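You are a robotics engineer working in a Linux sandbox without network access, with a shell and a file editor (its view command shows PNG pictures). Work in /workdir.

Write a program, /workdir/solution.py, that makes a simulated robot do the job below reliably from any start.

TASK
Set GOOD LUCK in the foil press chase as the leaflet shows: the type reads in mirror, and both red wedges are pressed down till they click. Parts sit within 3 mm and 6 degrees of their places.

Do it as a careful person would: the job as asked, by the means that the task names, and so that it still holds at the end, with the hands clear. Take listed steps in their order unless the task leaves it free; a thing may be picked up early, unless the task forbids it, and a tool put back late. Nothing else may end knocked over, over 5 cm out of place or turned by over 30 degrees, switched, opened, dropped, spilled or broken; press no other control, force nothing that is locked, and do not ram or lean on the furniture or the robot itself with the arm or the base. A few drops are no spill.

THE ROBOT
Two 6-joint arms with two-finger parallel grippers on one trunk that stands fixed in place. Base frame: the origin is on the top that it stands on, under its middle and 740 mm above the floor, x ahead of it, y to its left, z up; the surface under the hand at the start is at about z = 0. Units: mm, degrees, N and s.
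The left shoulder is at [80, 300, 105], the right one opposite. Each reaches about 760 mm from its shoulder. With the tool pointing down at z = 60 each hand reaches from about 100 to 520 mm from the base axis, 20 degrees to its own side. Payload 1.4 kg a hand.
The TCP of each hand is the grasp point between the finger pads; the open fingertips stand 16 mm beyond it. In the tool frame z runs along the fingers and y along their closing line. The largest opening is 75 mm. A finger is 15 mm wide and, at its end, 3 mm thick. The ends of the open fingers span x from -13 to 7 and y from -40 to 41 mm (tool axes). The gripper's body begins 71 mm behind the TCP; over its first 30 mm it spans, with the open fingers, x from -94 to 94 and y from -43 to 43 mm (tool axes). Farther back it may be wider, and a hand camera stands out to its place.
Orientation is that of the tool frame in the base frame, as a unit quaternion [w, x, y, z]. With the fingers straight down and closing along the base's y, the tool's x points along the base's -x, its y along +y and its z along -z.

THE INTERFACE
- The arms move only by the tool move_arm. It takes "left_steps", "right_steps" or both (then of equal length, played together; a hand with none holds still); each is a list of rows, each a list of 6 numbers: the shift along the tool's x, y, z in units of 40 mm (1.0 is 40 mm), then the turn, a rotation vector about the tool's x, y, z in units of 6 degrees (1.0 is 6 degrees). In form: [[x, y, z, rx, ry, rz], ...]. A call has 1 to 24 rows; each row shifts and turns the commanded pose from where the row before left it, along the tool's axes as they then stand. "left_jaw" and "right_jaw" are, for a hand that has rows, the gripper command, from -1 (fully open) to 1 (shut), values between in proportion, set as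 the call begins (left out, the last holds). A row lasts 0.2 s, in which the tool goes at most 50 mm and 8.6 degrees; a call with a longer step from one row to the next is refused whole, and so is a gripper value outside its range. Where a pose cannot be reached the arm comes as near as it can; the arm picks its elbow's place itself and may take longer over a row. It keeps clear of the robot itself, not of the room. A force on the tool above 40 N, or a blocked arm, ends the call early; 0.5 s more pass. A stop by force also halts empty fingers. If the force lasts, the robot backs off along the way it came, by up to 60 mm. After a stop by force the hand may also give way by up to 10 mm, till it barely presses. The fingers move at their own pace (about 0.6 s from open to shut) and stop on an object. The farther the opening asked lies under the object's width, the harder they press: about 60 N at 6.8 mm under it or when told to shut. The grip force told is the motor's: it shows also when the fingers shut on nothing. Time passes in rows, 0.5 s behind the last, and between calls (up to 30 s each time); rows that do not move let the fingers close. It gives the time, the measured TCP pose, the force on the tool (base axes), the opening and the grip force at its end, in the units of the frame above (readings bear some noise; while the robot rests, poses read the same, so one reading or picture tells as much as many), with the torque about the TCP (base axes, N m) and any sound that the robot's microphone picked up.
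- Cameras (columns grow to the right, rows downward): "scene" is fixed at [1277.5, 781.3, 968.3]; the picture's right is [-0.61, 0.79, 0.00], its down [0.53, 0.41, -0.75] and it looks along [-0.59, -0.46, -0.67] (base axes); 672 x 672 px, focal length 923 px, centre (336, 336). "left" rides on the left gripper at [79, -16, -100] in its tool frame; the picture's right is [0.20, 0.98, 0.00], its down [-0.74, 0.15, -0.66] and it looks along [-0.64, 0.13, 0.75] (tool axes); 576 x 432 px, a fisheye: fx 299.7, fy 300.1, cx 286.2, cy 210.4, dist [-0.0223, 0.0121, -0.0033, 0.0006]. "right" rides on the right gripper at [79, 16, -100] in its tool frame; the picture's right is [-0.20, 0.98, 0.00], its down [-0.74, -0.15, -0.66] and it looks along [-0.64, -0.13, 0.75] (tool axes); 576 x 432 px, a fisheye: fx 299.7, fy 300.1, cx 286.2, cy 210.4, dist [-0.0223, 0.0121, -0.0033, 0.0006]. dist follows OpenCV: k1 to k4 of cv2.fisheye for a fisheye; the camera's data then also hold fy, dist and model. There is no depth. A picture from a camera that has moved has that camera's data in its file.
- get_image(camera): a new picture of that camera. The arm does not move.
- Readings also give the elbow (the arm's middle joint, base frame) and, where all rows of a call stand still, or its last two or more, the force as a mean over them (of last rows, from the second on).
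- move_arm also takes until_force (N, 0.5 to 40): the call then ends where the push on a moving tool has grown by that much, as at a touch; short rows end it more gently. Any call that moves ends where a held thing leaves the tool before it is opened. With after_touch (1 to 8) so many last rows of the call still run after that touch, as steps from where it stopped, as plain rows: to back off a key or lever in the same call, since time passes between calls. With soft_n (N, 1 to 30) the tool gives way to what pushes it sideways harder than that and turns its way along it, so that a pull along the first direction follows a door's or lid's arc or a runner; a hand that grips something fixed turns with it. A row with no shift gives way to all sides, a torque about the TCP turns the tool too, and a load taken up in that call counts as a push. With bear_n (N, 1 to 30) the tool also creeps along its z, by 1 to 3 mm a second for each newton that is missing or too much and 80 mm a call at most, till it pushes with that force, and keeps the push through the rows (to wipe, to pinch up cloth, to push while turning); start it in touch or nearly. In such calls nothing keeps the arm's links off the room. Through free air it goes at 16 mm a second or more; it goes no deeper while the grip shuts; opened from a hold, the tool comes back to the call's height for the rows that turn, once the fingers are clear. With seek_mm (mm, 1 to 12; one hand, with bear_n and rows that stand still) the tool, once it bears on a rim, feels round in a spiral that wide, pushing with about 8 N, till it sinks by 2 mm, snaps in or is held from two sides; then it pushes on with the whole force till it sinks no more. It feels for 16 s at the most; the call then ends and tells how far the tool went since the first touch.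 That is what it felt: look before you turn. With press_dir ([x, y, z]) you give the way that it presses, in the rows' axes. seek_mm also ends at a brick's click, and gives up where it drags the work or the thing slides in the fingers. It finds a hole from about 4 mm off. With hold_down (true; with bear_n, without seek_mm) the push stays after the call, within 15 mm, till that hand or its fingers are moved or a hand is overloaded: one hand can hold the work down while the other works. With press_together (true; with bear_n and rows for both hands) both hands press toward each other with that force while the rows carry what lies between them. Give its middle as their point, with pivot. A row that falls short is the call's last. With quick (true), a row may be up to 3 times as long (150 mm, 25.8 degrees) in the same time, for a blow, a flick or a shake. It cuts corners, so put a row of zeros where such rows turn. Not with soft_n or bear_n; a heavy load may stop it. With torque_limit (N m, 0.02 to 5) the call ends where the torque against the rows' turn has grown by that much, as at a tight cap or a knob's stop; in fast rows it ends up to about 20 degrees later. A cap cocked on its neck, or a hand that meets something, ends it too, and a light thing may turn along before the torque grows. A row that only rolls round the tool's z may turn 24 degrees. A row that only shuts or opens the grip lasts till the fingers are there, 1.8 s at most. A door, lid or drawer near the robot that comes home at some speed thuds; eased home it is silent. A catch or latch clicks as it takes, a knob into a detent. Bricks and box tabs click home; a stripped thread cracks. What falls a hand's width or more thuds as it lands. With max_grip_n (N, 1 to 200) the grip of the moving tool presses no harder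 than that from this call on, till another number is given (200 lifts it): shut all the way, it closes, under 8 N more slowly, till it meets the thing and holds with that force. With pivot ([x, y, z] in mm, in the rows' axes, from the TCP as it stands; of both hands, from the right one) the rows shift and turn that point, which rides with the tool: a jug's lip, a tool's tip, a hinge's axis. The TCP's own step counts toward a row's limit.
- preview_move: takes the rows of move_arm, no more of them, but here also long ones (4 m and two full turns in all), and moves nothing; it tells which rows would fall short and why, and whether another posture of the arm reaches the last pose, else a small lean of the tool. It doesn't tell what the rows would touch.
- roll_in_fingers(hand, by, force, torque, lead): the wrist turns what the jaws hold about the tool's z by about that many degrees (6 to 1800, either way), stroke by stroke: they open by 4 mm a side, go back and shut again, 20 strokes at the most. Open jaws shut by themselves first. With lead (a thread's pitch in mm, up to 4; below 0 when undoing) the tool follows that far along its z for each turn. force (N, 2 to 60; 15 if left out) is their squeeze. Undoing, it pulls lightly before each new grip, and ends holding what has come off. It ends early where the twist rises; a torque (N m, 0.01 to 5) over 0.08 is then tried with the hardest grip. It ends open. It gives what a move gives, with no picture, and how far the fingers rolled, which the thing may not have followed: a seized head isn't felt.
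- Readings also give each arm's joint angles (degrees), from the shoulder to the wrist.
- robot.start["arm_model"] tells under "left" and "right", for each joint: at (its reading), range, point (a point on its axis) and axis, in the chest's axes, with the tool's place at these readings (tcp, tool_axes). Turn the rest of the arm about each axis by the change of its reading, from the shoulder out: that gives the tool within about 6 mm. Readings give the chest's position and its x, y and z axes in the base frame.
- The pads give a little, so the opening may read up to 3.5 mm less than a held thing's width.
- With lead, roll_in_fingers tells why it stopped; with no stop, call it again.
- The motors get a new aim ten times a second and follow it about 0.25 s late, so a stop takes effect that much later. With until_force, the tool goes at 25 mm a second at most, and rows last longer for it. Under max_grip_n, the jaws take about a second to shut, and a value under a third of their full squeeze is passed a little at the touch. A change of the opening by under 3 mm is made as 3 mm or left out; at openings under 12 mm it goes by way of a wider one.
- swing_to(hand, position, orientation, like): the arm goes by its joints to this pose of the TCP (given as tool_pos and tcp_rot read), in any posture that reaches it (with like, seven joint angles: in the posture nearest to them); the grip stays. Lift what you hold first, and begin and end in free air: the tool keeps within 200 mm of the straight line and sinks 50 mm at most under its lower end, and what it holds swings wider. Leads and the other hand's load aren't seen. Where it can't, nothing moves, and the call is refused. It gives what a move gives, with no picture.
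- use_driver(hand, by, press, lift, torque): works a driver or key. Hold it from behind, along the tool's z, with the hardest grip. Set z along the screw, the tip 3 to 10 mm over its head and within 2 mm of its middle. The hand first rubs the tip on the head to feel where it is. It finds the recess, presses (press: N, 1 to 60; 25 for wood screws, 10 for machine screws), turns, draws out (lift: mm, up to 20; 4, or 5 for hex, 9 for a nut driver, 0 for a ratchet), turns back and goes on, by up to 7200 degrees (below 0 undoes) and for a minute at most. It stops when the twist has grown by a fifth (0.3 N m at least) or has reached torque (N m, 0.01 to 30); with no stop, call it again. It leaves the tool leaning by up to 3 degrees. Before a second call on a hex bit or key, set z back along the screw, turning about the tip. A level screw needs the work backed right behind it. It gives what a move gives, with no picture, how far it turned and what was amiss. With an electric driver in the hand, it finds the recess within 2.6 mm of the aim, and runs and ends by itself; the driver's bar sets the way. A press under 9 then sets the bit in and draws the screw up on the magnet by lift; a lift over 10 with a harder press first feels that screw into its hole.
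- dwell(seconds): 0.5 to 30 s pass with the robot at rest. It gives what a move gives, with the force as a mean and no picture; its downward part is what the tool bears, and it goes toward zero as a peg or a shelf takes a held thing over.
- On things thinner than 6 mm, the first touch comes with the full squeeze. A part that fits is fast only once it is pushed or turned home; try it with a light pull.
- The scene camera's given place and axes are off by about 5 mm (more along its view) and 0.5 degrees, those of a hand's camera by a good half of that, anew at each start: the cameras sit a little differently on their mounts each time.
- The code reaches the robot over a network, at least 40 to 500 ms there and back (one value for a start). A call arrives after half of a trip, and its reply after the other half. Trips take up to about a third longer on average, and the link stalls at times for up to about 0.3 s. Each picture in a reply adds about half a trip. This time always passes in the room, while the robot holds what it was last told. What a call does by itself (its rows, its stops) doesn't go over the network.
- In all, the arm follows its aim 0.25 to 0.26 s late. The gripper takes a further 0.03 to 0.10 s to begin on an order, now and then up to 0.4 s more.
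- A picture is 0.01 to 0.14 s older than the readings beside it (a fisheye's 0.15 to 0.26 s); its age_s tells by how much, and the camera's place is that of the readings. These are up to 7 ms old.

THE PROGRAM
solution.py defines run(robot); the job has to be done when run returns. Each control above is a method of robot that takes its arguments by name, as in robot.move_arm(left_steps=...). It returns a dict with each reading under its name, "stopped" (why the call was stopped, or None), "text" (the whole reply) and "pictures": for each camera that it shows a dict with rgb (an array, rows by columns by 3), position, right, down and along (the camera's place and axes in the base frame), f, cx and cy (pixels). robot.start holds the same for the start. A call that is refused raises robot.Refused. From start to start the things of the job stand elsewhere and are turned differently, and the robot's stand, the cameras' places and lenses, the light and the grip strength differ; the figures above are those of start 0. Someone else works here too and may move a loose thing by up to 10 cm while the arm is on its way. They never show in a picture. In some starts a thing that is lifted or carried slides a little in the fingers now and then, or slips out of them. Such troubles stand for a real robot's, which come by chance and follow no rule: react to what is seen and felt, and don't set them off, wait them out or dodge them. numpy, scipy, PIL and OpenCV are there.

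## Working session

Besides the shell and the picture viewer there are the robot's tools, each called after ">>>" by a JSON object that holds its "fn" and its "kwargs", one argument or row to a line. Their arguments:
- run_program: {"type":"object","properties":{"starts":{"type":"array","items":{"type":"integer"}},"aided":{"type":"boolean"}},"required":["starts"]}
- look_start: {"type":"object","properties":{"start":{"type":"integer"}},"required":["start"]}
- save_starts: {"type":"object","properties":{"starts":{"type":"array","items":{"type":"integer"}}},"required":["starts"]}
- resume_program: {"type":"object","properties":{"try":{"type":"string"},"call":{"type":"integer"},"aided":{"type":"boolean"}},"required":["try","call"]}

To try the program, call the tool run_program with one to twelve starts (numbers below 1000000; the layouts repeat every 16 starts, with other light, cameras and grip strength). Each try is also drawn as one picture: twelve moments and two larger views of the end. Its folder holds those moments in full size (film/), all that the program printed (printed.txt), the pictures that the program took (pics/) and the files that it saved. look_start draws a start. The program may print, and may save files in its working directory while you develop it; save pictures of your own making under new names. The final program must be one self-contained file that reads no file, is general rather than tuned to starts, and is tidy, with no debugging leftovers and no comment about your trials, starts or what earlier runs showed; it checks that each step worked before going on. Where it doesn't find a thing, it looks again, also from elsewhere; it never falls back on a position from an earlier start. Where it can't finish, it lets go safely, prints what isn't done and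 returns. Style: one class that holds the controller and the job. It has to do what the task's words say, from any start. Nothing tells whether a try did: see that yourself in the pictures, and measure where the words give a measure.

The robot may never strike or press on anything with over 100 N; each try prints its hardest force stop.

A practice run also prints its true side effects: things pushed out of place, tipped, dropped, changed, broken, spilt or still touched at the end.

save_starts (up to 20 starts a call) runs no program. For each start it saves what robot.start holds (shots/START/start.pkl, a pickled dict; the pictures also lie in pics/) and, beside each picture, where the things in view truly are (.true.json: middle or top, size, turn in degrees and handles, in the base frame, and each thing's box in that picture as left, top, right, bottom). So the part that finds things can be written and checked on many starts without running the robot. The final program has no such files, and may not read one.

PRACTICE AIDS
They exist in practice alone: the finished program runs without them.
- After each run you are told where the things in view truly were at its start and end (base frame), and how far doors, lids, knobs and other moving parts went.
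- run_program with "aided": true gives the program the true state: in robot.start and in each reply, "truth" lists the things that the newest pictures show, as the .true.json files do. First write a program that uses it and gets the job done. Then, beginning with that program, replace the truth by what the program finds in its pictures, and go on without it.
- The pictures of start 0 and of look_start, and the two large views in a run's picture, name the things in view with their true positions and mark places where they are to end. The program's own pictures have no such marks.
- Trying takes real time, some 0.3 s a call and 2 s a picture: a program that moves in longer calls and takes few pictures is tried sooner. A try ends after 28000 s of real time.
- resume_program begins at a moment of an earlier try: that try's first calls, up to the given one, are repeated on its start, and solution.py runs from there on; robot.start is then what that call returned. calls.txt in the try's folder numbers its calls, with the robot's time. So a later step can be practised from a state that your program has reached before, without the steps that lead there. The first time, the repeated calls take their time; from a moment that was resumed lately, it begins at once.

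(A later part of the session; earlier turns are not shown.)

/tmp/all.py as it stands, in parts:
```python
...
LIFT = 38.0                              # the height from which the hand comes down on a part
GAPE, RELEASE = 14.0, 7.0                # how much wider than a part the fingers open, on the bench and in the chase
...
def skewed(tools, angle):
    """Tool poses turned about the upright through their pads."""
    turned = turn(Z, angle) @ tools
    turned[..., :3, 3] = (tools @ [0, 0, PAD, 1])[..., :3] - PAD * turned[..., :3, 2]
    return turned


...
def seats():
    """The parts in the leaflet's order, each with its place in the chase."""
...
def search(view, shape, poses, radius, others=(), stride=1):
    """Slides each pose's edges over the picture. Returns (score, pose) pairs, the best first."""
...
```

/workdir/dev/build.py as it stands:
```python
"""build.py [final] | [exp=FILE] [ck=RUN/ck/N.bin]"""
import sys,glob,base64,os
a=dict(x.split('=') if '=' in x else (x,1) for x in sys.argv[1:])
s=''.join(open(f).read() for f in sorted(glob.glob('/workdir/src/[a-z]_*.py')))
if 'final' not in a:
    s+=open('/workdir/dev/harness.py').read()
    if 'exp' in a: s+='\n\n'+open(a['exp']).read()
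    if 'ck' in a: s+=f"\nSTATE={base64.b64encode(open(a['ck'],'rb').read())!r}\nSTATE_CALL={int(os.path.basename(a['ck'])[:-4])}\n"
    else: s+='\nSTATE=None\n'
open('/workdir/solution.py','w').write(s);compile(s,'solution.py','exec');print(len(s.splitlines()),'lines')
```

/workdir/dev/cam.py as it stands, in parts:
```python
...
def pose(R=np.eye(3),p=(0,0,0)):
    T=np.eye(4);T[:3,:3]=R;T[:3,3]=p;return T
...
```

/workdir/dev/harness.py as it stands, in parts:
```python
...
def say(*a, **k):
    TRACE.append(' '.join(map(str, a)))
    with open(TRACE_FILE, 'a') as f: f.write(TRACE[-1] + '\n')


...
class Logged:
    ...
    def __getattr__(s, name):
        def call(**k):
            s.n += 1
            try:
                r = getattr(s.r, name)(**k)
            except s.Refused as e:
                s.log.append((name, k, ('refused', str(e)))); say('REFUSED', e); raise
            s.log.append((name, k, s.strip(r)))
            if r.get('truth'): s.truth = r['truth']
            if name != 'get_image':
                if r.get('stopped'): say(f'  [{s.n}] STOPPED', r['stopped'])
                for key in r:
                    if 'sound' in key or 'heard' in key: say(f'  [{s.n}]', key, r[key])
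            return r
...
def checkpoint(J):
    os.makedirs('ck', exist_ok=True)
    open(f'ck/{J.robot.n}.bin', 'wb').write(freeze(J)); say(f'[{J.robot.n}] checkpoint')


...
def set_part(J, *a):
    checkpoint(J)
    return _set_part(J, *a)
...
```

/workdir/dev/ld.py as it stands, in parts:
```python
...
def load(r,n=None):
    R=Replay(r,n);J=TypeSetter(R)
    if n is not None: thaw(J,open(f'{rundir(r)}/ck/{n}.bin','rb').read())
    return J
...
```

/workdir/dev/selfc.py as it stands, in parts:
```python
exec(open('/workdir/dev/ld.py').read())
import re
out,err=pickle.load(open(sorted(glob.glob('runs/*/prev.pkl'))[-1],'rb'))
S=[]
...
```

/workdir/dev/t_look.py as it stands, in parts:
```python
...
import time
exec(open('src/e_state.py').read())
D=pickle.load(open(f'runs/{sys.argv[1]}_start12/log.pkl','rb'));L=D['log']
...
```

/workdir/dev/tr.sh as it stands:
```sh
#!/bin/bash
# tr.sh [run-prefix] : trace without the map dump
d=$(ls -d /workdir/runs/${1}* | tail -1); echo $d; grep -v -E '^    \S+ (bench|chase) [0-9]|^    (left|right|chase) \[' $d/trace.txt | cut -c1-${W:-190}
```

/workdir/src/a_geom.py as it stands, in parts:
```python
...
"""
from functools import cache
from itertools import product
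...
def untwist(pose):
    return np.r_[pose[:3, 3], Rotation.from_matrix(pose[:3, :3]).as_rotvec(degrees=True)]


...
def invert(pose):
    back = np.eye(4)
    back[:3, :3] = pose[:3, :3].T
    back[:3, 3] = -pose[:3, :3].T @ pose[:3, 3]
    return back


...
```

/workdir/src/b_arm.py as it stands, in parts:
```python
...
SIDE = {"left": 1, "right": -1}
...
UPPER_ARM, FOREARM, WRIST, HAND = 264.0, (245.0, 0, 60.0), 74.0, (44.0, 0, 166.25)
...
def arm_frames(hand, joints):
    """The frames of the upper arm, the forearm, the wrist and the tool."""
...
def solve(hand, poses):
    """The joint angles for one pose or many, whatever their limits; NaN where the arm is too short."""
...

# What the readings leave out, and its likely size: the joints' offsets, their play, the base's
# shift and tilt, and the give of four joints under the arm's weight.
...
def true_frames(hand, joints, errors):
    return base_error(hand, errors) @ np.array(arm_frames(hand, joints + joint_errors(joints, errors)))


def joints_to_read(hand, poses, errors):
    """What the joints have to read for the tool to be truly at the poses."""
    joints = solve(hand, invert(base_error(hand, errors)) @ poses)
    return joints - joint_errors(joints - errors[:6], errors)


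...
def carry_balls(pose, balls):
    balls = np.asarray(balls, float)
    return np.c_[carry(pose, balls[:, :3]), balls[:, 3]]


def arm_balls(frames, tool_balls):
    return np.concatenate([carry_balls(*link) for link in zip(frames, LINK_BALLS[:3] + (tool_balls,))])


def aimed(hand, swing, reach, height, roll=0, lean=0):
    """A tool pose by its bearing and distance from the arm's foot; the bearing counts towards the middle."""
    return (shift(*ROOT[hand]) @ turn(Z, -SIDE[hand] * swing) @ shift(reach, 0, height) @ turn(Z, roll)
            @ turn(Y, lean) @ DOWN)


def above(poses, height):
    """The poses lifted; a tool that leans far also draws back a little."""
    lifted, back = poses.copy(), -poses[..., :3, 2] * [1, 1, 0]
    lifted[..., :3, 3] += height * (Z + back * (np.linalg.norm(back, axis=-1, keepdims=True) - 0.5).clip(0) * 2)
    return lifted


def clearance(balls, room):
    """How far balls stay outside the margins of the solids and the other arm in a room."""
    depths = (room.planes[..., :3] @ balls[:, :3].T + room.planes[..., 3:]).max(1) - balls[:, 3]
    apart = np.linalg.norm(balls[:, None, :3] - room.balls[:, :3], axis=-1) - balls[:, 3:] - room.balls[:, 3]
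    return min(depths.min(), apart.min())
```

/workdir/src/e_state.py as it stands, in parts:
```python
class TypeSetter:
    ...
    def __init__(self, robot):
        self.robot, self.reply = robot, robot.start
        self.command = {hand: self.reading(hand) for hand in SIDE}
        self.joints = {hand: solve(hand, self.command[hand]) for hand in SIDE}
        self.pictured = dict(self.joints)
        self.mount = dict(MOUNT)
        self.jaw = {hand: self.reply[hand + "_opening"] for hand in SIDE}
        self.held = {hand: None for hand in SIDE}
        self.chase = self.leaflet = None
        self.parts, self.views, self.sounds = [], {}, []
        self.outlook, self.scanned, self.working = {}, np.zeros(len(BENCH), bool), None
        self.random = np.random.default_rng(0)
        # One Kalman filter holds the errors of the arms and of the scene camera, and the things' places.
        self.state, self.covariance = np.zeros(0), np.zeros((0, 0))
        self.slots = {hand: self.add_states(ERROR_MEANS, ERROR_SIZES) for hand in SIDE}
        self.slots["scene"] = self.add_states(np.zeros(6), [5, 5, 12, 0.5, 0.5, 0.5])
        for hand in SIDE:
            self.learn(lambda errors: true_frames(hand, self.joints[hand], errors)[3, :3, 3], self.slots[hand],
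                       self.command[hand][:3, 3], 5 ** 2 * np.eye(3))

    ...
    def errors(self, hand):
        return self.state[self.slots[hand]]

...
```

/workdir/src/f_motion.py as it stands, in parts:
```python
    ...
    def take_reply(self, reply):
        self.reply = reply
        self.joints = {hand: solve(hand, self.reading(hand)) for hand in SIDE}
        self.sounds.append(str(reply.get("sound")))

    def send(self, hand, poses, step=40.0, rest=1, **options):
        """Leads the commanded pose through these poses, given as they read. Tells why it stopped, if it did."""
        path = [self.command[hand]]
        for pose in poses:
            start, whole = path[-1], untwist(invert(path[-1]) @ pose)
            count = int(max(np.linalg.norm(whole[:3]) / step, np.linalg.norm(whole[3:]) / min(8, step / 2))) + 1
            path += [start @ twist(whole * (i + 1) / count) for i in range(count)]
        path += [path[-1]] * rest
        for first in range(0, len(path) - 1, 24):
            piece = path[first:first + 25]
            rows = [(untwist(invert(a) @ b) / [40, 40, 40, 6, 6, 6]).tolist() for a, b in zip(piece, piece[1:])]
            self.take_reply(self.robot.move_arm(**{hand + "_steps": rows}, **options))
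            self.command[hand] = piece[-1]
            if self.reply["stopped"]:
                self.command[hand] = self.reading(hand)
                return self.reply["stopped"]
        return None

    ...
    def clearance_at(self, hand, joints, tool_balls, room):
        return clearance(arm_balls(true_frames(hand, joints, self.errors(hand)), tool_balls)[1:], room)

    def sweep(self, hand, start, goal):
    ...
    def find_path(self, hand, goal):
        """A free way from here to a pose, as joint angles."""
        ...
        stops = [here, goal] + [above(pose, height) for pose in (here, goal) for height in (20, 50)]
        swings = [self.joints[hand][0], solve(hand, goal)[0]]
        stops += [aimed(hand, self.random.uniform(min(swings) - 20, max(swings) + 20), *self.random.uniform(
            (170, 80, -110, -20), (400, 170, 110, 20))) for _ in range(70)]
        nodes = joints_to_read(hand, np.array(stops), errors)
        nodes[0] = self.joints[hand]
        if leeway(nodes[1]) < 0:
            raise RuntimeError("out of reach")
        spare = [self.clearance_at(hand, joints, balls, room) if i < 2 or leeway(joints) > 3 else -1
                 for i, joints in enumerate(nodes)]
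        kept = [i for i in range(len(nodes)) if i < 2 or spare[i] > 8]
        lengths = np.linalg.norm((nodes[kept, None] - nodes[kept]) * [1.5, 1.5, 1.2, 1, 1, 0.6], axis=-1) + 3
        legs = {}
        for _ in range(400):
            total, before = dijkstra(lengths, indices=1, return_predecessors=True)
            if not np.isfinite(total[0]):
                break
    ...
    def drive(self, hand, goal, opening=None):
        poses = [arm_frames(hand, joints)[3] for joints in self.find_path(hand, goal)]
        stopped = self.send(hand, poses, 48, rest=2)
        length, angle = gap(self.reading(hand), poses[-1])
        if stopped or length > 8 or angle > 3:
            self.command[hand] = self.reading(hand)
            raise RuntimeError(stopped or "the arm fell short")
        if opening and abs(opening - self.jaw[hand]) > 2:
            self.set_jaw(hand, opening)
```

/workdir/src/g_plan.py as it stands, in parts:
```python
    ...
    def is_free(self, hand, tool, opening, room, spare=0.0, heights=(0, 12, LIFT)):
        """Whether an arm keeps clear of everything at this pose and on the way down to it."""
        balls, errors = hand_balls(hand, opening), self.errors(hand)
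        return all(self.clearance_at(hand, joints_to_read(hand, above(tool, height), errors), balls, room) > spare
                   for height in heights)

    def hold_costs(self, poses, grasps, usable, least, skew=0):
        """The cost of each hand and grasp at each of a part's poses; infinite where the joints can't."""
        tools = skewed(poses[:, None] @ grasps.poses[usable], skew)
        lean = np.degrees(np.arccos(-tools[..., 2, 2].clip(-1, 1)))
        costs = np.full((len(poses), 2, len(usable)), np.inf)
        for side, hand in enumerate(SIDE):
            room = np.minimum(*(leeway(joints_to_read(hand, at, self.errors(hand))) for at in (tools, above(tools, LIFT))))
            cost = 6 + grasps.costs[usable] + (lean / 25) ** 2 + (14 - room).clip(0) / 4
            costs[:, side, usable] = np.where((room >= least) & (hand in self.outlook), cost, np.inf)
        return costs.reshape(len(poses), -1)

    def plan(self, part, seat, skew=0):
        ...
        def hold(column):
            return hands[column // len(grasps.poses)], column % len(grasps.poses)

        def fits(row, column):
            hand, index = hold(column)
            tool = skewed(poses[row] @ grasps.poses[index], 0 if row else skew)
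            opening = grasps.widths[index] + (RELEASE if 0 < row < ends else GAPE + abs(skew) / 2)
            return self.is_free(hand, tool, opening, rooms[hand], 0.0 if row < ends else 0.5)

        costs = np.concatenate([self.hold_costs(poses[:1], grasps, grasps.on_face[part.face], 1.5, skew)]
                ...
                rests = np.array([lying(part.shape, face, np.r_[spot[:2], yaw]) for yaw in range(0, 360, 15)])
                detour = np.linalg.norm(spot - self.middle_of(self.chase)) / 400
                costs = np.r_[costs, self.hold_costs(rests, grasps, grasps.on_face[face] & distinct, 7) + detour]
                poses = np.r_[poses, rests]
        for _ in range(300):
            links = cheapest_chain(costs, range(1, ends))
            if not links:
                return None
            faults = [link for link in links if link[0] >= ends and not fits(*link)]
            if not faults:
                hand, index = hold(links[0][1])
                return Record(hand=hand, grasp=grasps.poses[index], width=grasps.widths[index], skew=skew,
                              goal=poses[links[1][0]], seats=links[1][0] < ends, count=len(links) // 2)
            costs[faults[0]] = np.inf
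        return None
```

```bash
cd /workdir && python - <<'E'
import re
def sub(f,a,b):
    s=open(f).read();assert s.count(a)==1,(f,a,s.count(a));open(f,'w').write(s.replace(a,b))
sub('src/f_motion.py','''        return clearance(arm_balls(true_frames(hand, joints, self.errors(hand)), tool_balls)[1:], room)
''','''        """How far an arm keeps from the room, from its own upper arm and from the postures that are barred."""
        frames = true_frames(hand, joints, self.errors(hand))
        x, y, z, radius = carry_balls(invert(frames[0]) @ frames[3], tool_balls).T
        own = np.linalg.norm([x, y, z - z.clip(0, UPPER_ARM)], axis=0) - 0.5 * radius - 45
        barred = [4 * (np.linalg.norm((joints - posture) * [1, 1, 1, 0.7, 0.5, 0.3]) - 4) for posture in self.barred[hand]]
        return min(clearance(arm_balls(frames, tool_balls)[1:], room), own.min(), *barred)

    def allows(self, hand, path):
        """Asks the robot whether it would follow these joint angles near its own body; bars what it would not."""
        poses = [self.command[hand]] + [arm_frames(hand, joints)[3] for joints in path]
        if all(joints[2] < 120 and np.hypot(*pose[:2, 3]) > 240 for joints, pose in zip(path, poses[1:])):
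            return True
        kept = np.unique(np.linspace(0, len(path), 25).round().astype(int))
        text = self.robot.preview_move(**{hand + "_steps": rows_between([poses[i] for i in kept])})["text"]
        short = re.search(r"fall short: row (\\d+)", text)
        if short:
            self.barred[hand].append(path[kept[int(short[1])] - 1])
        return not short
''')
sub('src/f_motion.py','''            rows = [(untwist(invert(a) @ b) / [40, 40, 40, 6, 6, 6]).tolist() for a, b in zip(piece, piece[1:])]
            self.take_reply(self.robot.move_arm(**{hand + "_steps": rows}, **options))
''','''            self.take_reply(self.robot.move_arm(**{hand + "_steps": rows_between(piece)}, **options))
''')
sub('src/f_motion.py','''        poses = [arm_frames(hand, joints)[3] for joints in self.find_path(hand, goal)]
''','''        paths = (self.find_path(hand, goal) for _ in range(6))
        poses = [arm_frames(hand, joints)[3] for joints in next((path for path in paths if self.allows(hand, path)), [])]
        if not poses:
            raise RuntimeError("the robot's body is in the way")
''')
sub('src/f_motion.py','''        spare = [self.clearance_at''','''        if any(np.abs(nodes[1] - posture).max() < 2 for posture in self.barred[hand]):
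            raise RuntimeError("the robot's body is in the way")
        spare = [self.clearance_at''')
sub('src/b_arm.py','''# What the readings leave out''','''def rows_between(poses):
    """The robot's rows that lead from each pose to the next."""
    return [(untwist(invert(a) @ b) / [40, 40, 40, 6, 6, 6]).tolist() for a, b in zip(poses, poses[1:])]


# What the readings leave out''')
sub('src/a_geom.py','from functools','import re\nfrom functools')
sub('src/e_state.py','''        self.chase = self.leaflet = None
''','''        self.barred = {hand: [] for hand in SIDE}
        self.chase = self.leaflet = None
''')
sub('src/g_plan.py','''        def fits(row, column):
            hand, index = hold(column)
            tool = skewed(poses[row] @ grasps.poses[index], 0 if row else skew)
            opening = grasps.widths[index] + (RELEASE if 0 < row < ends else GAPE + abs(skew) / 2)
            return self.is_free(hand, tool, opening, rooms[hand], 0.0 if row < ends else 0.5)
''','''        def fits(row, column, ask=False):
            hand, index = hold(column)
            tool = skewed(poses[row] @ grasps.poses[index], 0 if row else skew)
            opening = grasps.widths[index] + (RELEASE if 0 < row < ends else GAPE + abs(skew) / 2)
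            return (self.is_free(hand, tool, opening, rooms[hand], 0.0 if row < ends else 0.5)
                    and (not ask or self.would_reach(hand, tool)))
''')
sub('src/g_plan.py','''            faults = [link for link in links if link[0] >= ends and not fits(*link)]
            if not faults:
''','''            fault = next((link for ask in (False, True) for link in links if not fits(*link, ask)), None)
            if not fault:
''')
sub('src/g_plan.py','costs[faults[0]] = np.inf','costs[fault] = np.inf')
sub('src/g_plan.py','''    def hold_costs(''','''    def would_reach(self, hand, tool):
        """Whether the robot would let a hand come down to this pose."""
        hover, goal = joints_to_read(hand, np.array([above(tool, LIFT), above(tool, -2)]), self.errors(hand))
        if goal[2] < 120 and np.hypot(*tool[:2, 3]) > 240:
            return True
        wide = solve(hand, aimed(hand, min(goal[0], 45), 330, 120))
        return self.allows(hand, np.r_[np.linspace(self.joints[hand], wide, 4)[1:], np.linspace(wide, hover, 5)[1:], [goal]])

    def hold_costs(''')
s=open('dev/harness.py').read()
s=s.replace("            if name != 'get_image':\n","            if name == 'preview_move':\n                if 'short' in r['text']: say(f'  [{s.n}] preview', r['text'][:110])\n            elif name != 'get_image':\n")
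open('dev/harness.py','w').write(s)
E
cat > dev/x4.py <<'E'
def experiment(J):
    for name, seat in seats()[10:]:
        J.set_part(name, seat)
    checkpoint(J)
E
python - <<'E'
import pickle,glob
out,err=pickle.load(open(sorted(glob.glob('/workdir/runs/*/prev.pkl'))[-1],'rb'))
print([t[:90] for _,_,t in out if 'short' in t][:3])
E
python dev/build.py exp=dev/x4.py ck=runs/013_start12/ck/272.bin; ls runs/013_start12 runs/013_start12/ck; tail -3 runs/013_start12/calls.txt
```

```text
['left hand would fall short: row 18, 19, 20, 21, 22, 23, 24 (row 18: the arm would meet the', "left hand would fall short: row 20, 21, 22, 23, 24 (row 20: the arm would meet the robot's", "left hand would fall short: row 21, 22, 23, 24 (row 21: the arm would meet the robot's bod"]
1690 lines
runs/013_start12:
calls.txt
ck
dbg
film
film.png
log.pkl
pics
printed.txt
solution.py
trace.txt

runs/013_start12/ck:
128.bin
151.bin
175.bin
199.bin
223.bin
247.bin
272.bin
280 468.9 s move_arm
281 471.1 s move_arm
282 475.8 s move_arm
```

>>> {"fn": "resume_program", "kwargs": {
  "try": "013_start12",
  "call": 272
}}

```text
start 12: the program ran to its end; ended at 740 s after 2788 calls; force stops 0; side effects: none; picture: runs/015_start12/film.png
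truly, at the start (base frame, mm): line spacing bar middle [194.0, 108.0, 5.0], turned -89.0 degrees; end spacer middle [258.0, -254.0, 10.0], turned 103.0 degrees; letter g type block middle [123.0, 125.0, 12.0], turned 86.0 degrees; letter o type block middle [380.0, 276.0, 12.0], turned -63.0 degrees; letter o type block middle [336.0, -297.0, 12.0], turned 175.0 degrees; letter d type block middle [226.0, -138.0, 12.0], turned 38.0 degrees; end spacer middle [305.0, 143.0, 10.0], turned 33.0 degrees; letter l type block middle [226.0, -210.0, 12.0], turned -44.0 degrees; letter u type block middle [392.0, -2.0, 12.0], turned -164.0 degrees; letter c type block middle [139.0, 198.0, 12.0], turned -12.0 degrees; letter k type block middle [223.0, 328.0, 12.0], turned -169.0 degrees; locking wedge middle [378.0, -102.0, 7.0], turned 116.0 degrees; locking wedge middle [352.0, -193.0, 7.0], turned 171.0 degrees; letter t type block middle [310.0, -220.0, 12.0], turned -94.0 degrees; letter e type block middle [250.0, 160.0, 12.0], turned -90.0 degrees; leaflet middle [554.0, 3.0, 133.0], turned -83.0 degrees
truly, at the end (base frame, mm): line spacing bar middle [285.0, 0.0, 11.0], turned -90.0 degrees; end spacer middle [307.0, -52.0, 16.0], turned -90.0 degrees; letter g type block middle [307.0, -35.0, 18.0], turned -90.0 degrees; letter o type block middle [307.0, 10.0, 18.0], turned -90.0 degrees; letter o type block middle [307.0, -13.0, 18.0], turned -90.0 degrees; letter d type block middle [307.0, 33.0, 18.0], turned -90.0 degrees; end spacer middle [263.0, -52.0, 16.0], turned -90.0 degrees; letter l type block middle [263.0, -37.0, 18.0], turned -90.0 degrees; letter u type block middle [263.0, -15.0, 18.0], turned -90.0 degrees; letter c type block middle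 [263.0, 8.0, 18.0], turned -90.0 degrees; letter k type block middle [223.0, 328.0, 12.0], turned -169.0 degrees; locking wedge middle [378.0, -102.0, 7.0], turned 116.0 degrees; locking wedge middle [352.0, -193.0, 7.0], turned 171.0 degrees; letter e type block middle [250.0, 160.0, 12.0], turned -90.0 degrees; letter t type block middle [310.0, -220.0, 12.0], turned -94.0 degrees; leaflet middle [554.0, 3.0, 133.0], turned -83.0 degrees
Traceback (most recent call last):
  File "solution.py", line 1675, in run
    experiment(J)
    ~~~~~~~~~~^^^
  File "solution.py", line 1686, in experiment
    J.set_part(name, seat)
    ~~~~~~~~~~^^^^^^^^^^^^
  File "solution.py", line 1655, in set_part
    return _set_part(J, *a)
  File "solution.py", line 1591, in new
    r = old(J, *a, **k)
  File "solution.py", line 1470, in set_part
    part, move = self.choose(name, seat)
                 ~~~~~~~~~~~^^^^^^^^^^^^
  File "solution.py", line 1464, in choose
    raise RuntimeError("no way to take it")
RuntimeError: no way to take it
```

```bash
cd /workdir && dev/tr.sh 0
```

```text
/workdir/runs/015_start12
[272] checkpoint
[272] 454s > set_part K [-29.1 -22.    6. ]h0
[272] 454s > survey fn [284.61  -2.31  16.  ]
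[272] < survey <K> cpu 1.2
[272] 454s > plan <K> [-29.1 -22.    6. ]h0 0
  [275] preview right hand would fall short: row 3, 4, 5, 6, 7, 8 (row 3: the arm would meet the other arm; short by 106.0 mm 
  [278] preview right hand would fall short: row 3, 4, 5, 6, 7, 8 (row 3: the arm would meet the other arm; short by 106.0 mm 
  [281] preview right hand would fall short: row 3, 4, 5, 6, 7, 8 (row 3: the arm would meet the other arm; short by 106.0 mm 
  [284] preview right hand would fall short: row 3, 4, 5, 6, 7, 8 (row 3: the arm would meet the other arm; short by 106.0 mm 
  [287] preview right hand would fall short: row 3, 4, 5, 6, 7, 8 (row 3: the arm would meet the other arm; short by 106.0 mm 
  [290] preview right hand would fall short: row 3, 4, 5, 6, 7, 8 (row 3: the arm would meet the other arm; short by 106.0 mm 
  [293] preview right hand would fall short: row 3, 4, 5, 6, 7, 8 (row 3: the arm would meet the other arm; short by 106.0 mm 
  [296] preview right hand would fall short: row 3, 4, 5, 6, 7, 8 (row 3: the arm would meet the other arm; short by 106.0 mm 
  [299] preview right hand would fall short: row 3, 4, 5, 6, 7, 8 (row 3: the arm would meet the other arm; short by 106.0 mm 
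  [302] preview right hand would fall short: row 3, 4, 5, 6, 7, 8 (row 3: the arm would meet the other arm; short by 106.0 mm 
  [305] preview right hand would fall short: row 3, 4, 5, 6, 7, 8 (row 3: the arm would meet the other arm; short by 106.0 mm 
  [308] preview right hand would fall short: row 3, 4, 5, 6, 7, 8 (row 3: the arm would meet the other arm; short by 106.0 mm 
  [311] preview right hand would fall short: row 3, 4, 5, 6, 7, 8 (row 3: the arm would meet the other arm; short by 106.0 mm 
  [314] preview right hand would fall short: row 3, 4, 5, 6, 7, 8 (row 3: the arm would meet the other arm; short by 106.0 mm 
  [317] preview right hand would fall short: row 3, 4, 5, 6, 7, 8 (row 3: the arm would meet the other arm; short by 106.0 mm 
  [320] preview right hand would fall short: row 3, 4, 5, 6, 7, 8 (row 3: the arm would meet the other arm; short by 106.0 mm 
  [323] preview right hand would fall short: row 3, 4, 5, 6, 7, 8 (row 3: the arm would meet the other arm; short by 106.0 mm 
  [326] preview right hand would fall short: row 3, 4, 5, 6, 7, 8 (row 3: the arm would meet the other arm; short by 106.0 mm 
  [329] preview right hand would fall short: row 3, 4, 5, 6, 7, 8 (row 3: the arm would meet the other arm; short by 106.0 mm 
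  [332] preview right hand would fall short: row 3, 4, 5, 6, 7, 8 (row 3: the arm would meet the other arm; short by 106.0 mm 
  [335] preview right hand would fall short: row 3, 4, 5, 6, 7, 8 (row 3: the arm would meet the other arm; short by 106.0 mm 
  [338] preview right hand would fall short: row 3, 4, 5, 6, 7, 8 (row 3: the arm would meet the other arm; short by 106.0 mm 
  [341] preview right hand would fall short: row 3, 4, 5, 6, 7, 8 (row 3: the arm would meet the other arm; short by 106.0 mm 
  [344] preview right hand would fall short: row 3, 4, 5, 6, 7, 8 (row 3: the arm would meet the other arm; short by 106.0 mm 
  [347] preview right hand would fall short: row 3, 4, 5, 6, 7, 8 (row 3: the arm would meet the other arm; short by 106.0 mm 
  [350] preview right hand would fall short: row 3, 4, 5, 6, 7, 8 (row 3: the arm would meet the other arm; short by 106.0 mm 
  [352] preview right hand would fall short: row 3, 4, 5, 6, 7, 8 (row 3: the arm would meet the other arm; short by 87.0 mm a
  [355] preview right hand would fall short: row 3, 4, 5, 6, 7, 8 (row 3: the arm would meet the other arm; short by 106.0 mm 
  [358] preview right hand would fall short: row 3, 4, 5, 6, 7, 8 (row 3: the arm would meet the other arm; short by 106.0 mm 
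  [361] preview right hand would fall short: row 3, 4, 5, 6, 7, 8 (row 3: the arm would meet the other arm; short by 106.0 mm 
  [364] preview right hand would fall short: row 3, 4, 5, 6, 7, 8 (row 3: the arm would meet the other arm; short by 106.0 mm 
  [367] preview right hand would fall short: row 3, 4, 5, 6, 7, 8 (row 3: the arm would meet the other arm; short by 106.0 mm 
  [370] preview right hand would fall short: row 3, 4, 5, 6, 7, 8 (row 3: the arm would meet the other arm; short by 106.0 mm 
  [373] preview right hand would fall short: row 3, 4, 5, 6, 7, 8 (row 3: the arm would meet the other arm; short by 106.0 mm 
  [376] preview right hand would fall short: row 3, 4, 5, 6, 7, 8 (row 3: the arm would meet the other arm; short by 106.0 mm 
  [379] preview right hand would fall short: row 3, 4, 5, 6, 7, 8 (row 3: the arm would meet the other arm; short by 106.0 mm 
  [382] preview right hand would fall short: row 3, 4, 5, 6, 7, 8 (row 3: the arm would meet the other arm; short by 106.0 mm 
  [385] preview right hand would fall short: row 3, 4, 5, 6, 7, 8 (row 3: the arm would meet the other arm; short by 106.0 mm 
  [388] preview right hand would fall short: row 3, 4, 5, 6, 7, 8 (row 3: the arm would meet the other arm; short by 106.0 mm 
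  [390] preview right hand would fall short: row 3, 4, 5, 6, 7, 8 (row 3: the arm would meet the other arm; short by 75.0 mm a
  [393] preview right hand would fall short: row 3, 4, 5, 6, 7, 8 (row 3: the arm would meet the other arm; short by 106.0 mm 
  [395] preview right hand would fall short: row 3, 4, 5, 6, 7, 8 (row 3: the arm would meet the other arm; short by 94.0 mm a
  [398] preview right hand would fall short: row 3, 4, 5, 6, 7, 8 (row 3: the arm would meet the other arm; short by 106.0 mm 
  [401] preview right hand would fall short: row 3, 4, 5, 6, 7, 8 (row 3: the arm would meet the other arm; short by 106.0 mm 
  [404] preview right hand would fall short: row 3, 4, 5, 6, 7, 8 (row 3: the arm would meet the other arm; short by 106.0 mm 
  [407] preview right hand would fall short: row 3, 4, 5, 6, 7, 8 (row 3: the arm would meet the other arm; short by 106.0 mm 
  [410] preview right hand would fall short: row 3, 4, 5, 6, 7, 8 (row 3: the arm would meet the other arm; short by 106.0 mm 
  [413] preview right hand would fall short: row 3, 4, 5, 6, 7, 8 (row 3: the arm would meet the other arm; short by 106.0 mm 
  [416] preview right hand would fall short: row 3, 4, 5, 6, 7, 8 (row 3: the arm would meet the other arm; short by 106.0 mm 
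  [419] preview right hand would fall short: row 3, 4, 5, 6, 7, 8 (row 3: the arm would meet the other arm; short by 106.0 mm 
  [422] preview right hand would fall short: row 3, 4, 5, 6, 7, 8 (row 3: the arm would meet the other arm; short by 106.0 mm 
  [425] preview right hand would fall short: row 3, 4, 5, 6, 7, 8 (row 3: the arm would meet the other arm; short by 106.0 mm 
  [428] preview right hand would fall short: row 3, 4, 5, 6, 7, 8 (row 3: the arm would meet the other arm; short by 106.0 mm 
  [431] preview right hand would fall short: row 3, 4, 5, 6, 7, 8 (row 3: the arm would meet the other arm; short by 106.0 mm 
  [434] preview right hand would fall short: row 3, 4, 5, 6, 7, 8 (row 3: the arm would meet the other arm; short by 106.0 mm 
  [437] preview right hand would fall short: row 3, 4, 5, 6, 7, 8 (row 3: the arm would meet the other arm; short by 106.0 mm 
  [440] preview right hand would fall short: row 3, 4, 5, 6, 7, 8 (row 3: the arm would meet the other arm; short by 106.0 mm 
  [443] preview right hand would fall short: row 3, 4, 5, 6, 7, 8 (row 3: the arm would meet the other arm; short by 106.0 mm 
  [446] preview right hand would fall short: row 3, 4, 5, 6, 7, 8 (row 3: the arm would meet the other arm; short by 106.0 mm 
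  [449] preview right hand would fall short: row 3, 4, 5, 6, 7, 8 (row 3: the arm would meet the other arm; short by 106.0 mm 
  [452] preview right hand would fall short: row 3, 4, 5, 6, 7, 8 (row 3: the arm would meet the other arm; short by 106.0 mm 
  [455] preview right hand would fall short: row 3, 4, 5, 6, 7, 8 (row 3: the arm would meet the other arm; short by 106.0 mm 
  [458] preview right hand would fall short: row 3, 4, 5, 6, 7, 8 (row 3: the arm would meet the other arm; short by 106.0 mm 
  [461] preview right hand would fall short: row 3, 4, 5, 6, 7, 8 (row 3: the arm would meet the other arm; short by 106.0 mm 
  [464] preview right hand would fall short: row 3, 4, 5, 6, 7, 8 (row 3: the arm would meet the other arm; short by 106.0 mm 
  [467] preview right hand would fall short: row 3, 4, 5, 6, 7, 8 (row 3: the arm would meet the other arm; short by 106.0 mm 
  [470] preview right hand would fall short: row 3, 4, 5, 6, 7, 8 (row 3: the arm would meet the other arm; short by 106.0 mm 
  [473] preview right hand would fall short: row 3, 4, 5, 6, 7, 8 (row 3: the arm would meet the other arm; short by 106.0 mm 
  [476] preview right hand would fall short: row 3, 4, 5, 6, 7, 8 (row 3: the arm would meet the other arm; short by 106.0 mm 
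  [479] preview right hand would fall short: row 3, 4, 5, 6, 7, 8 (row 3: the arm would meet the other arm; short by 106.0 mm 
  [481] preview right hand would fall short: row 3, 4, 5, 6, 7, 8 (row 3: the arm would meet the other arm; short by 87.0 mm a
  [484] preview right hand would fall short: row 3, 4, 5, 6, 7, 8 (row 3: the arm would meet the other arm; short by 106.0 mm 
  [487] preview right hand would fall short: row 3, 4, 5, 6, 7, 8 (row 3: the arm would meet the other arm; short by 106.0 mm 
  [490] preview right hand would fall short: row 3, 4, 5, 6, 7, 8 (row 3: the arm would meet the other arm; short by 106.0 mm 
  [493] preview right hand would fall short: row 3, 4, 5, 6, 7, 8 (row 3: the arm would meet the other arm; short by 106.0 mm 
  [496] preview right hand would fall short: row 3, 4, 5, 6, 7, 8 (row 3: the arm would meet the other arm; short by 106.0 mm 
  [499] preview right hand would fall short: row 3, 4, 5, 6, 7, 8 (row 3: the arm would meet the other arm; short by 106.0 mm 
  [502] preview right hand would fall short: row 3, 4, 5, 6, 7, 8 (row 3: the arm would meet the other arm; short by 106.0 mm 
  [505] preview right hand would fall short: row 3, 4, 5, 6, 7, 8 (row 3: the arm would meet the other arm; short by 106.0 mm 
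  [508] preview right hand would fall short: row 3, 4, 5, 6, 7, 8 (row 3: the arm would meet the other arm; short by 106.0 mm 
  [511] preview right hand would fall short: row 3, 4, 5, 6, 7, 8 (row 3: the arm would meet the other arm; short by 106.0 mm 
  [514] preview right hand would fall short: row 3, 4, 5, 6, 7, 8 (row 3: the arm would meet the other arm; short by 106.0 mm 
  [517] preview right hand would fall short: row 3, 4, 5, 6, 7, 8 (row 3: the arm would meet the other arm; short by 106.0 mm 
  [520] preview right hand would fall short: row 3, 4, 5, 6, 7, 8 (row 3: the arm would meet the other arm; short by 106.0 mm 
  [523] preview right hand would fall short: row 3, 4, 5, 6, 7, 8 (row 3: the arm would meet the other arm; short by 106.0 mm 
  [526] preview right hand would fall short: row 3, 4, 5, 6, 7, 8 (row 3: the arm would meet the other arm; short by 106.0 mm 
  [529] preview right hand would fall short: row 3, 4, 5, 6, 7, 8 (row 3: the arm would meet the other arm; short by 106.0 mm 
  [532] preview right hand would fall short: row 3, 4, 5, 6, 7, 8 (row 3: the arm would meet the other arm; short by 106.0 mm 
  [535] preview right hand would fall short: row 3, 4, 5, 6, 7, 8 (row 3: the arm would meet the other arm; short by 106.0 mm 
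  [538] preview right hand would fall short: row 3, 4, 5, 6, 7, 8 (row 3: the arm would meet the other arm; short by 106.0 mm 
  [541] preview right hand would fall short: row 3, 4, 5, 6, 7, 8 (row 3: the arm would meet the other arm; short by 106.0 mm 
  [544] preview right hand would fall short: row 3, 4, 5, 6, 7, 8 (row 3: the arm would meet the other arm; short by 106.0 mm 
  [547] preview right hand would fall short: row 3, 4, 5, 6, 7, 8 (row 3: the arm would meet the other arm; short by 106.0 mm 
  [550] preview right hand would fall short: row 3, 4, 5, 6, 7, 8 (row 3: the arm would meet the other arm; short by 106.0 mm 
  [553] preview right hand would fall short: row 3, 4, 5, 6, 7, 8 (row 3: the arm would meet the other arm; short by 106.0 mm 
  [556] preview right hand would fall short: row 3, 4, 5, 6, 7, 8 (row 3: the arm would meet the other arm; short by 106.0 mm 
  [559] preview right hand would fall short: row 3, 4, 5, 6, 7, 8 (row 3: the arm would meet the other arm; short by 106.0 mm 
  [562] preview right hand would fall short: row 3, 4, 5, 6, 7, 8 (row 3: the arm would meet the other arm; short by 106.0 mm 
  [565] preview right hand would fall short: row 3, 4, 5, 6, 7, 8 (row 3: the arm would meet the other arm; short by 106.0 mm 
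  [567] preview right hand would fall short: row 5, 6, 7, 8 (row 5: the arm would meet the other arm; short by 22.0 mm and 3.0
  [570] preview right hand would fall short: row 3, 4, 5, 6, 7, 8 (row 3: the arm would meet the other arm; short by 106.0 mm 
  [573] preview right hand would fall short: row 3, 4, 5, 6, 7, 8 (row 3: the arm would meet the other arm; short by 106.0 mm 
  [576] preview right hand would fall short: row 3, 4, 5, 6, 7, 8 (row 3: the arm would meet the other arm; short by 106.0 mm 
  [579] preview right hand would fall short: row 3, 4, 5, 6, 7, 8 (row 3: the arm would meet the other arm; short by 106.0 mm 
  [582] preview right hand would fall short: row 3, 4, 5, 6, 7, 8 (row 3: the arm would meet the other arm; short by 106.0 mm 
  [585] preview right hand would fall short: row 3, 4, 5, 6, 7, 8 (row 3: the arm would meet the other arm; short by 106.0 mm 
  [588] preview right hand would fall short: row 3, 4, 5, 6, 7, 8 (row 3: the arm would meet the other arm; short by 106.0 mm 
  [591] preview right hand would fall short: row 3, 4, 5, 6, 7, 8 (row 3: the arm would meet the other arm; short by 106.0 mm 
  [594] preview right hand would fall short: row 3, 4, 5, 6, 7, 8 (row 3: the arm would meet the other arm; short by 106.0 mm 
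  [597] preview right hand would fall short: row 3, 4, 5, 6, 7, 8 (row 3: the arm would meet the other arm; short by 106.0 mm 
  [600] preview right hand would fall short: row 3, 4, 5, 6, 7, 8 (row 3: the arm would meet the other arm; short by 106.0 mm 
  [603] preview right hand would fall short: row 3, 4, 5, 6, 7, 8 (row 3: the arm would meet the other arm; short by 106.0 mm 
  [606] preview right hand would fall short: row 3, 4, 5, 6, 7, 8 (row 3: the arm would meet the other arm; short by 106.0 mm 
  [609] preview right hand would fall short: row 3, 4, 5, 6, 7, 8 (row 3: the arm would meet the other arm; short by 106.0 mm 
  [612] preview right hand would fall short: row 3, 4, 5, 6, 7, 8 (row 3: the arm would meet the other arm; short by 106.0 mm 
  [615] preview right hand would fall short: row 3, 4, 5, 6, 7, 8 (row 3: the arm would meet the other arm; short by 106.0 mm 
  [618] preview right hand would fall short: row 3, 4, 5, 6, 7, 8 (row 3: the arm would meet the other arm; short by 106.0 mm 
< truncated lines 124-856 >
...w 3: the arm would meet the other arm; short by 106.0 mm 
  [2736] preview right hand would fall short: row 3, 4, 5, 6, 7, 8 (row 3: the arm would meet the other arm; short by 106.0 mm 
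  [2739] preview right hand would fall short: row 3, 4, 5, 6, 7, 8 (row 3: the arm would meet the other arm; short by 106.0 mm 
  [2741] preview right hand would fall short: row 3, 4, 5, 6, 7, 8 (row 3: the arm would meet the other arm; short by 87.0 mm a
  [2744] preview right hand would fall short: row 3, 4, 5, 6, 7, 8 (row 3: the arm would meet the other arm; short by 106.0 mm 
  [2747] preview right hand would fall short: row 3, 4, 5, 6, 7, 8 (row 3: the arm would meet the other arm; short by 106.0 mm 
  [2750] preview right hand would fall short: row 3, 4, 5, 6, 7, 8 (row 3: the arm would meet the other arm; short by 106.0 mm 
  [2753] preview right hand would fall short: row 3, 4, 5, 6, 7, 8 (row 3: the arm would meet the other arm; short by 106.0 mm 
  [2756] preview right hand would fall short: row 3, 4, 5, 6, 7, 8 (row 3: the arm would meet the other arm; short by 106.0 mm 
  [2759] preview right hand would fall short: row 3, 4, 5, 6, 7, 8 (row 3: the arm would meet the other arm; short by 106.0 mm 
  [2762] preview right hand would fall short: row 3, 4, 5, 6, 7, 8 (row 3: the arm would meet the other arm; short by 106.0 mm 
  [2765] preview right hand would fall short: row 3, 4, 5, 6, 7, 8 (row 3: the arm would meet the other arm; short by 106.0 mm 
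  [2768] preview right hand would fall short: row 3, 4, 5, 6, 7, 8 (row 3: the arm would meet the other arm; short by 106.0 mm 
  [2771] preview right hand would fall short: row 3, 4, 5, 6, 7, 8 (row 3: the arm would meet the other arm; short by 106.0 mm 
  [2774] preview right hand would fall short: row 3, 4, 5, 6, 7, 8 (row 3: the arm would meet the other arm; short by 106.0 mm 
  [2777] preview right hand would fall short: row 3, 4, 5, 6, 7, 8 (row 3: the arm would meet the other arm; short by 106.0 mm 
  [2779] preview right hand would fall short: row 3, 4, 5, 6, 7, 8 (row 3: the arm would meet the other arm; short by 75.0 mm a
  [2782] preview right hand would fall short: row 3, 4, 5, 6, 7, 8 (row 3: the arm would meet the other arm; short by 106.0 mm 
  [2784] preview right hand would fall short: row 3, 4, 5, 6, 7, 8 (row 3: the arm would meet the other arm; short by 94.0 mm a
  [2787] preview right hand would fall short: row 3, 4, 5, 6, 7, 8 (row 3: the arm would meet the other arm; short by 106.0 mm 
  [2790] preview right hand would fall short: row 3, 4, 5, 6, 7, 8 (row 3: the arm would meet the other arm; short by 106.0 mm 
  [2793] preview right hand would fall short: row 3, 4, 5, 6, 7, 8 (row 3: the arm would meet the other arm; short by 106.0 mm 
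  [2796] preview right hand would fall short: row 3, 4, 5, 6, 7, 8 (row 3: the arm would meet the other arm; short by 106.0 mm 
  [2799] preview right hand would fall short: row 3, 4, 5, 6, 7, 8 (row 3: the arm would meet the other arm; short by 106.0 mm 
  [2802] preview right hand would fall short: row 3, 4, 5, 6, 7, 8 (row 3: the arm would meet the other arm; short by 106.0 mm 
  [2805] preview right hand would fall short: row 3, 4, 5, 6, 7, 8 (row 3: the arm would meet the other arm; short by 106.0 mm 
  [2808] preview right hand would fall short: row 3, 4, 5, 6, 7, 8 (row 3: the arm would meet the other arm; short by 106.0 mm 
  [2811] preview right hand would fall short: row 3, 4, 5, 6, 7, 8 (row 3: the arm would meet the other arm; short by 106.0 mm 
  [2814] preview right hand would fall short: row 3, 4, 5, 6, 7, 8 (row 3: the arm would meet the other arm; short by 106.0 mm 
  [2817] preview right hand would fall short: row 3, 4, 5, 6, 7, 8 (row 3: the arm would meet the other arm; short by 106.0 mm 
  [2820] preview right hand would fall short: row 3, 4, 5, 6, 7, 8 (row 3: the arm would meet the other arm; short by 106.0 mm 
  [2823] preview right hand would fall short: row 3, 4, 5, 6, 7, 8 (row 3: the arm would meet the other arm; short by 106.0 mm 
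  [2826] preview right hand would fall short: row 3, 4, 5, 6, 7, 8 (row 3: the arm would meet the other arm; short by 106.0 mm 
  [2829] preview right hand would fall short: row 3, 4, 5, 6, 7, 8 (row 3: the arm would meet the other arm; short by 106.0 mm 
  [2832] preview right hand would fall short: row 3, 4, 5, 6, 7, 8 (row 3: the arm would meet the other arm; short by 106.0 mm 
  [2835] preview right hand would fall short: row 3, 4, 5, 6, 7, 8 (row 3: the arm would meet the other arm; short by 106.0 mm 
  [2838] preview right hand would fall short: row 3, 4, 5, 6, 7, 8 (row 3: the arm would meet the other arm; short by 106.0 mm 
  [2841] preview right hand would fall short: row 3, 4, 5, 6, 7, 8 (row 3: the arm would meet the other arm; short by 106.0 mm 
  [2844] preview right hand would fall short: row 3, 4, 5, 6, 7, 8 (row 3: the arm would meet the other arm; short by 106.0 mm 
  [2847] preview right hand would fall short: row 3, 4, 5, 6, 7, 8 (row 3: the arm would meet the other arm; short by 106.0 mm 
  [2850] preview right hand would fall short: row 3, 4, 5, 6, 7, 8 (row 3: the arm would meet the other arm; short by 106.0 mm 
  [2853] preview right hand would fall short: row 3, 4, 5, 6, 7, 8 (row 3: the arm would meet the other arm; short by 106.0 mm 
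  [2856] preview right hand would fall short: row 3, 4, 5, 6, 7, 8 (row 3: the arm would meet the other arm; short by 106.0 mm 
  [2859] preview right hand would fall short: row 3, 4, 5, 6, 7, 8 (row 3: the arm would meet the other arm; short by 106.0 mm 
  [2862] preview right hand would fall short: row 3, 4, 5, 6, 7, 8 (row 3: the arm would meet the other arm; short by 106.0 mm 
  [2865] preview right hand would fall short: row 3, 4, 5, 6, 7, 8 (row 3: the arm would meet the other arm; short by 106.0 mm 
  [2868] preview right hand would fall short: row 3, 4, 5, 6, 7, 8 (row 3: the arm would meet the other arm; short by 106.0 mm 
  [2871] preview right hand would fall short: row 3, 4, 5, 6, 7, 8 (row 3: the arm would meet the other arm; short by 106.0 mm 
  [2874] preview right hand would fall short: row 3, 4, 5, 6, 7, 8 (row 3: the arm would meet the other arm; short by 106.0 mm 
  [2877] preview right hand would fall short: row 3, 4, 5, 6, 7, 8 (row 3: the arm would meet the other arm; short by 106.0 mm 
  [2880] preview right hand would fall short: row 3, 4, 5, 6, 7, 8 (row 3: the arm would meet the other arm; short by 106.0 mm 
  [2883] preview right hand would fall short: row 3, 4, 5, 6, 7, 8 (row 3: the arm would meet the other arm; short by 106.0 mm 
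  [2886] preview right hand would fall short: row 3, 4, 5, 6, 7, 8 (row 3: the arm would meet the other arm; short by 106.0 mm 
  [2889] preview right hand would fall short: row 3, 4, 5, 6, 7, 8 (row 3: the arm would meet the other arm; short by 106.0 mm 
  [2892] preview right hand would fall short: row 3, 4, 5, 6, 7, 8 (row 3: the arm would meet the other arm; short by 106.0 mm 
  [2895] preview right hand would fall short: row 3, 4, 5, 6, 7, 8 (row 3: the arm would meet the other arm; short by 106.0 mm 
  [2898] preview right hand would fall short: row 3, 4, 5, 6, 7, 8 (row 3: the arm would meet the other arm; short by 106.0 mm 
  [2901] preview right hand would fall short: row 3, 4, 5, 6, 7, 8 (row 3: the arm would meet the other arm; short by 106.0 mm 
  [2904] preview right hand would fall short: row 3, 4, 5, 6, 7, 8 (row 3: the arm would meet the other arm; short by 106.0 mm 
  [2907] preview right hand would fall short: row 3, 4, 5, 6, 7, 8 (row 3: the arm would meet the other arm; short by 106.0 mm 
  [2910] preview right hand would fall short: row 3, 4, 5, 6, 7, 8 (row 3: the arm would meet the other arm; short by 106.0 mm 
  [2913] preview right hand would fall short: row 3, 4, 5, 6, 7, 8 (row 3: the arm would meet the other arm; short by 106.0 mm 
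  [2916] preview right hand would fall short: row 3, 4, 5, 6, 7, 8 (row 3: the arm would meet the other arm; short by 106.0 mm 
  [2919] preview right hand would fall short: row 3, 4, 5, 6, 7, 8 (row 3: the arm would meet the other arm; short by 106.0 mm 
  [2922] preview right hand would fall short: row 3, 4, 5, 6, 7, 8 (row 3: the arm would meet the other arm; short by 106.0 mm 
  [2925] preview right hand would fall short: row 3, 4, 5, 6, 7, 8 (row 3: the arm would meet the other arm; short by 106.0 mm 
  [2928] preview right hand would fall short: row 3, 4, 5, 6, 7, 8 (row 3: the arm would meet the other arm; short by 106.0 mm 
  [2931] preview right hand would fall short: row 3, 4, 5, 6, 7, 8 (row 3: the arm would meet the other arm; short by 106.0 mm 
  [2934] preview right hand would fall short: row 3, 4, 5, 6, 7, 8 (row 3: the arm would meet the other arm; short by 106.0 mm 
  [2937] preview right hand would fall short: row 3, 4, 5, 6, 7, 8 (row 3: the arm would meet the other arm; short by 106.0 mm 
  [2940] preview right hand would fall short: row 3, 4, 5, 6, 7, 8 (row 3: the arm would meet the other arm; short by 106.0 mm 
  [2943] preview right hand would fall short: row 3, 4, 5, 6, 7, 8 (row 3: the arm would meet the other arm; short by 106.0 mm 
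  [2946] preview right hand would fall short: row 3, 4, 5, 6, 7, 8 (row 3: the arm would meet the other arm; short by 106.0 mm 
  [2949] preview right hand would fall short: row 3, 4, 5, 6, 7, 8 (row 3: the arm would meet the other arm; short by 106.0 mm 
  [2952] preview right hand would fall short: row 3, 4, 5, 6, 7, 8 (row 3: the arm would meet the other arm; short by 106.0 mm 
  [2955] preview right hand would fall short: row 3, 4, 5, 6, 7, 8 (row 3: the arm would meet the other arm; short by 106.0 mm 
  [2957] preview right hand would fall short: row 3, 4, 5, 6, 7, 8 (row 3: the arm would meet the other arm; short by 87.0 mm a
  [2960] preview right hand would fall short: row 3, 4, 5, 6, 7, 8 (row 3: the arm would meet the other arm; short by 106.0 mm 
  [2963] preview right hand would fall short: row 3, 4, 5, 6, 7, 8 (row 3: the arm would meet the other arm; short by 106.0 mm 
  [2966] preview right hand would fall short: row 3, 4, 5, 6, 7, 8 (row 3: the arm would meet the other arm; short by 106.0 mm 
  [2969] preview right hand would fall short: row 3, 4, 5, 6, 7, 8 (row 3: the arm would meet the other arm; short by 106.0 mm 
  [2972] preview right hand would fall short: row 3, 4, 5, 6, 7, 8 (row 3: the arm would meet the other arm; short by 106.0 mm 
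  [2975] preview right hand would fall short: row 3, 4, 5, 6, 7, 8 (row 3: the arm would meet the other arm; short by 106.0 mm 
  [2978] preview right hand would fall short: row 3, 4, 5, 6, 7, 8 (row 3: the arm would meet the other arm; short by 106.0 mm 
  [2981] preview right hand would fall short: row 3, 4, 5, 6, 7, 8 (row 3: the arm would meet the other arm; short by 106.0 mm 
  [2984] preview right hand would fall short: row 3, 4, 5, 6, 7, 8 (row 3: the arm would meet the other arm; short by 106.0 mm 
  [2987] preview right hand would fall short: row 3, 4, 5, 6, 7, 8 (row 3: the arm would meet the other arm; short by 106.0 mm 
  [2990] preview right hand would fall short: row 3, 4, 5, 6, 7, 8 (row 3: the arm would meet the other arm; short by 106.0 mm 
  [2993] preview right hand would fall short: row 3, 4, 5, 6, 7, 8 (row 3: the arm would meet the other arm; short by 106.0 mm 
  [2996] preview right hand would fall short: row 3, 4, 5, 6, 7, 8 (row 3: the arm would meet the other arm; short by 106.0 mm 
  [2999] preview right hand would fall short: row 3, 4, 5, 6, 7, 8 (row 3: the arm would meet the other arm; short by 106.0 mm 
  [3002] preview right hand would fall short: row 3, 4, 5, 6, 7, 8 (row 3: the arm would meet the other arm; short by 106.0 mm 
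  [3005] preview right hand would fall short: row 3, 4, 5, 6, 7, 8 (row 3: the arm would meet the other arm; short by 106.0 mm 
  [3008] preview right hand would fall short: row 3, 4, 5, 6, 7, 8 (row 3: the arm would meet the other arm; short by 106.0 mm 
  [3011] preview right hand would fall short: row 3, 4, 5, 6, 7, 8 (row 3: the arm would meet the other arm; short by 106.0 mm 
  [3014] preview right hand would fall short: row 3, 4, 5, 6, 7, 8 (row 3: the arm would meet the other arm; short by 106.0 mm 
  [3017] preview right hand would fall short: row 3, 4, 5, 6, 7, 8 (row 3: the arm would meet the other arm; short by 106.0 mm 
  [3020] preview right hand would fall short: row 3, 4, 5, 6, 7, 8 (row 3: the arm would meet the other arm; short by 106.0 mm 
  [3023] preview right hand would fall short: row 3, 4, 5, 6, 7, 8 (row 3: the arm would meet the other arm; short by 106.0 mm 
  [3026] preview right hand would fall short: row 3, 4, 5, 6, 7, 8 (row 3: the arm would meet the other arm; short by 106.0 mm 
  [3028] preview right hand would fall short: row 5, 6, 7, 8 (row 5: the arm would meet the other arm; short by 22.0 mm and 3.0
  [3030] preview right hand would fall short: row 3, 4, 5, 6, 7, 8 (row 3: the arm would meet the other arm; short by 85.0 mm a
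  [3033] preview right hand would fall short: row 3, 4, 5, 6, 7, 8 (row 3: the arm would meet the other arm; short by 106.0 mm 
  [3036] preview right hand would fall short: row 3, 4, 5, 6, 7, 8 (row 3: the arm would meet the other arm; short by 106.0 mm 
  [3039] preview right hand would fall short: row 3, 4, 5, 6, 7, 8 (row 3: the arm would meet the other arm; short by 106.0 mm 
  [3042] preview right hand would fall short: row 3, 4, 5, 6, 7, 8 (row 3: the arm would meet the other arm; short by 106.0 mm 
  [3045] preview right hand would fall short: row 3, 4, 5, 6, 7, 8 (row 3: the arm would meet the other arm; short by 106.0 mm 
  [3048] preview right hand would fall short: row 3, 4, 5, 6, 7, 8 (row 3: the arm would meet the other arm; short by 106.0 mm 
  [3051] preview right hand would fall short: row 3, 4, 5, 6, 7, 8 (row 3: the arm would meet the other arm; short by 106.0 mm 
  [3054] preview right hand would fall short: row 3, 4, 5, 6, 7, 8 (row 3: the arm would meet the other arm; short by 106.0 mm 
  [3057] preview right hand would fall short: row 3, 4, 5, 6, 7, 8 (row 3: the arm would meet the other arm; short by 106.0 mm 
  [3060] preview right hand would fall short: row 3, 4, 5, 6, 7, 8 (row 3: the arm would meet the other arm; short by 106.0 mm 
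[3060] < plan None cpu 14.9
[3060] ! set_part raised no way to take it
Traceback (most recent call last):
  File "solution.py", line 1675, in run
    experiment(J)
    ~~~~~~~~~~^^^
  File "solution.py", line 1686, in experiment
    J.set_part(name, seat)
    ~~~~~~~~~~^^^^^^^^^^^^
  File "solution.py", line 1655, in set_part
    return _set_part(J, *a)
  File "solution.py", line 1591, in new
    r = old(J, *a, **k)
  File "solution.py", line 1470, in set_part
    part, move = self.choose(name, seat)
                 ~~~~~~~~~~~^^^^^^^^^^^^
  File "solution.py", line 1464, in choose
    raise RuntimeError("no way to take it")
RuntimeError: no way to take it
```

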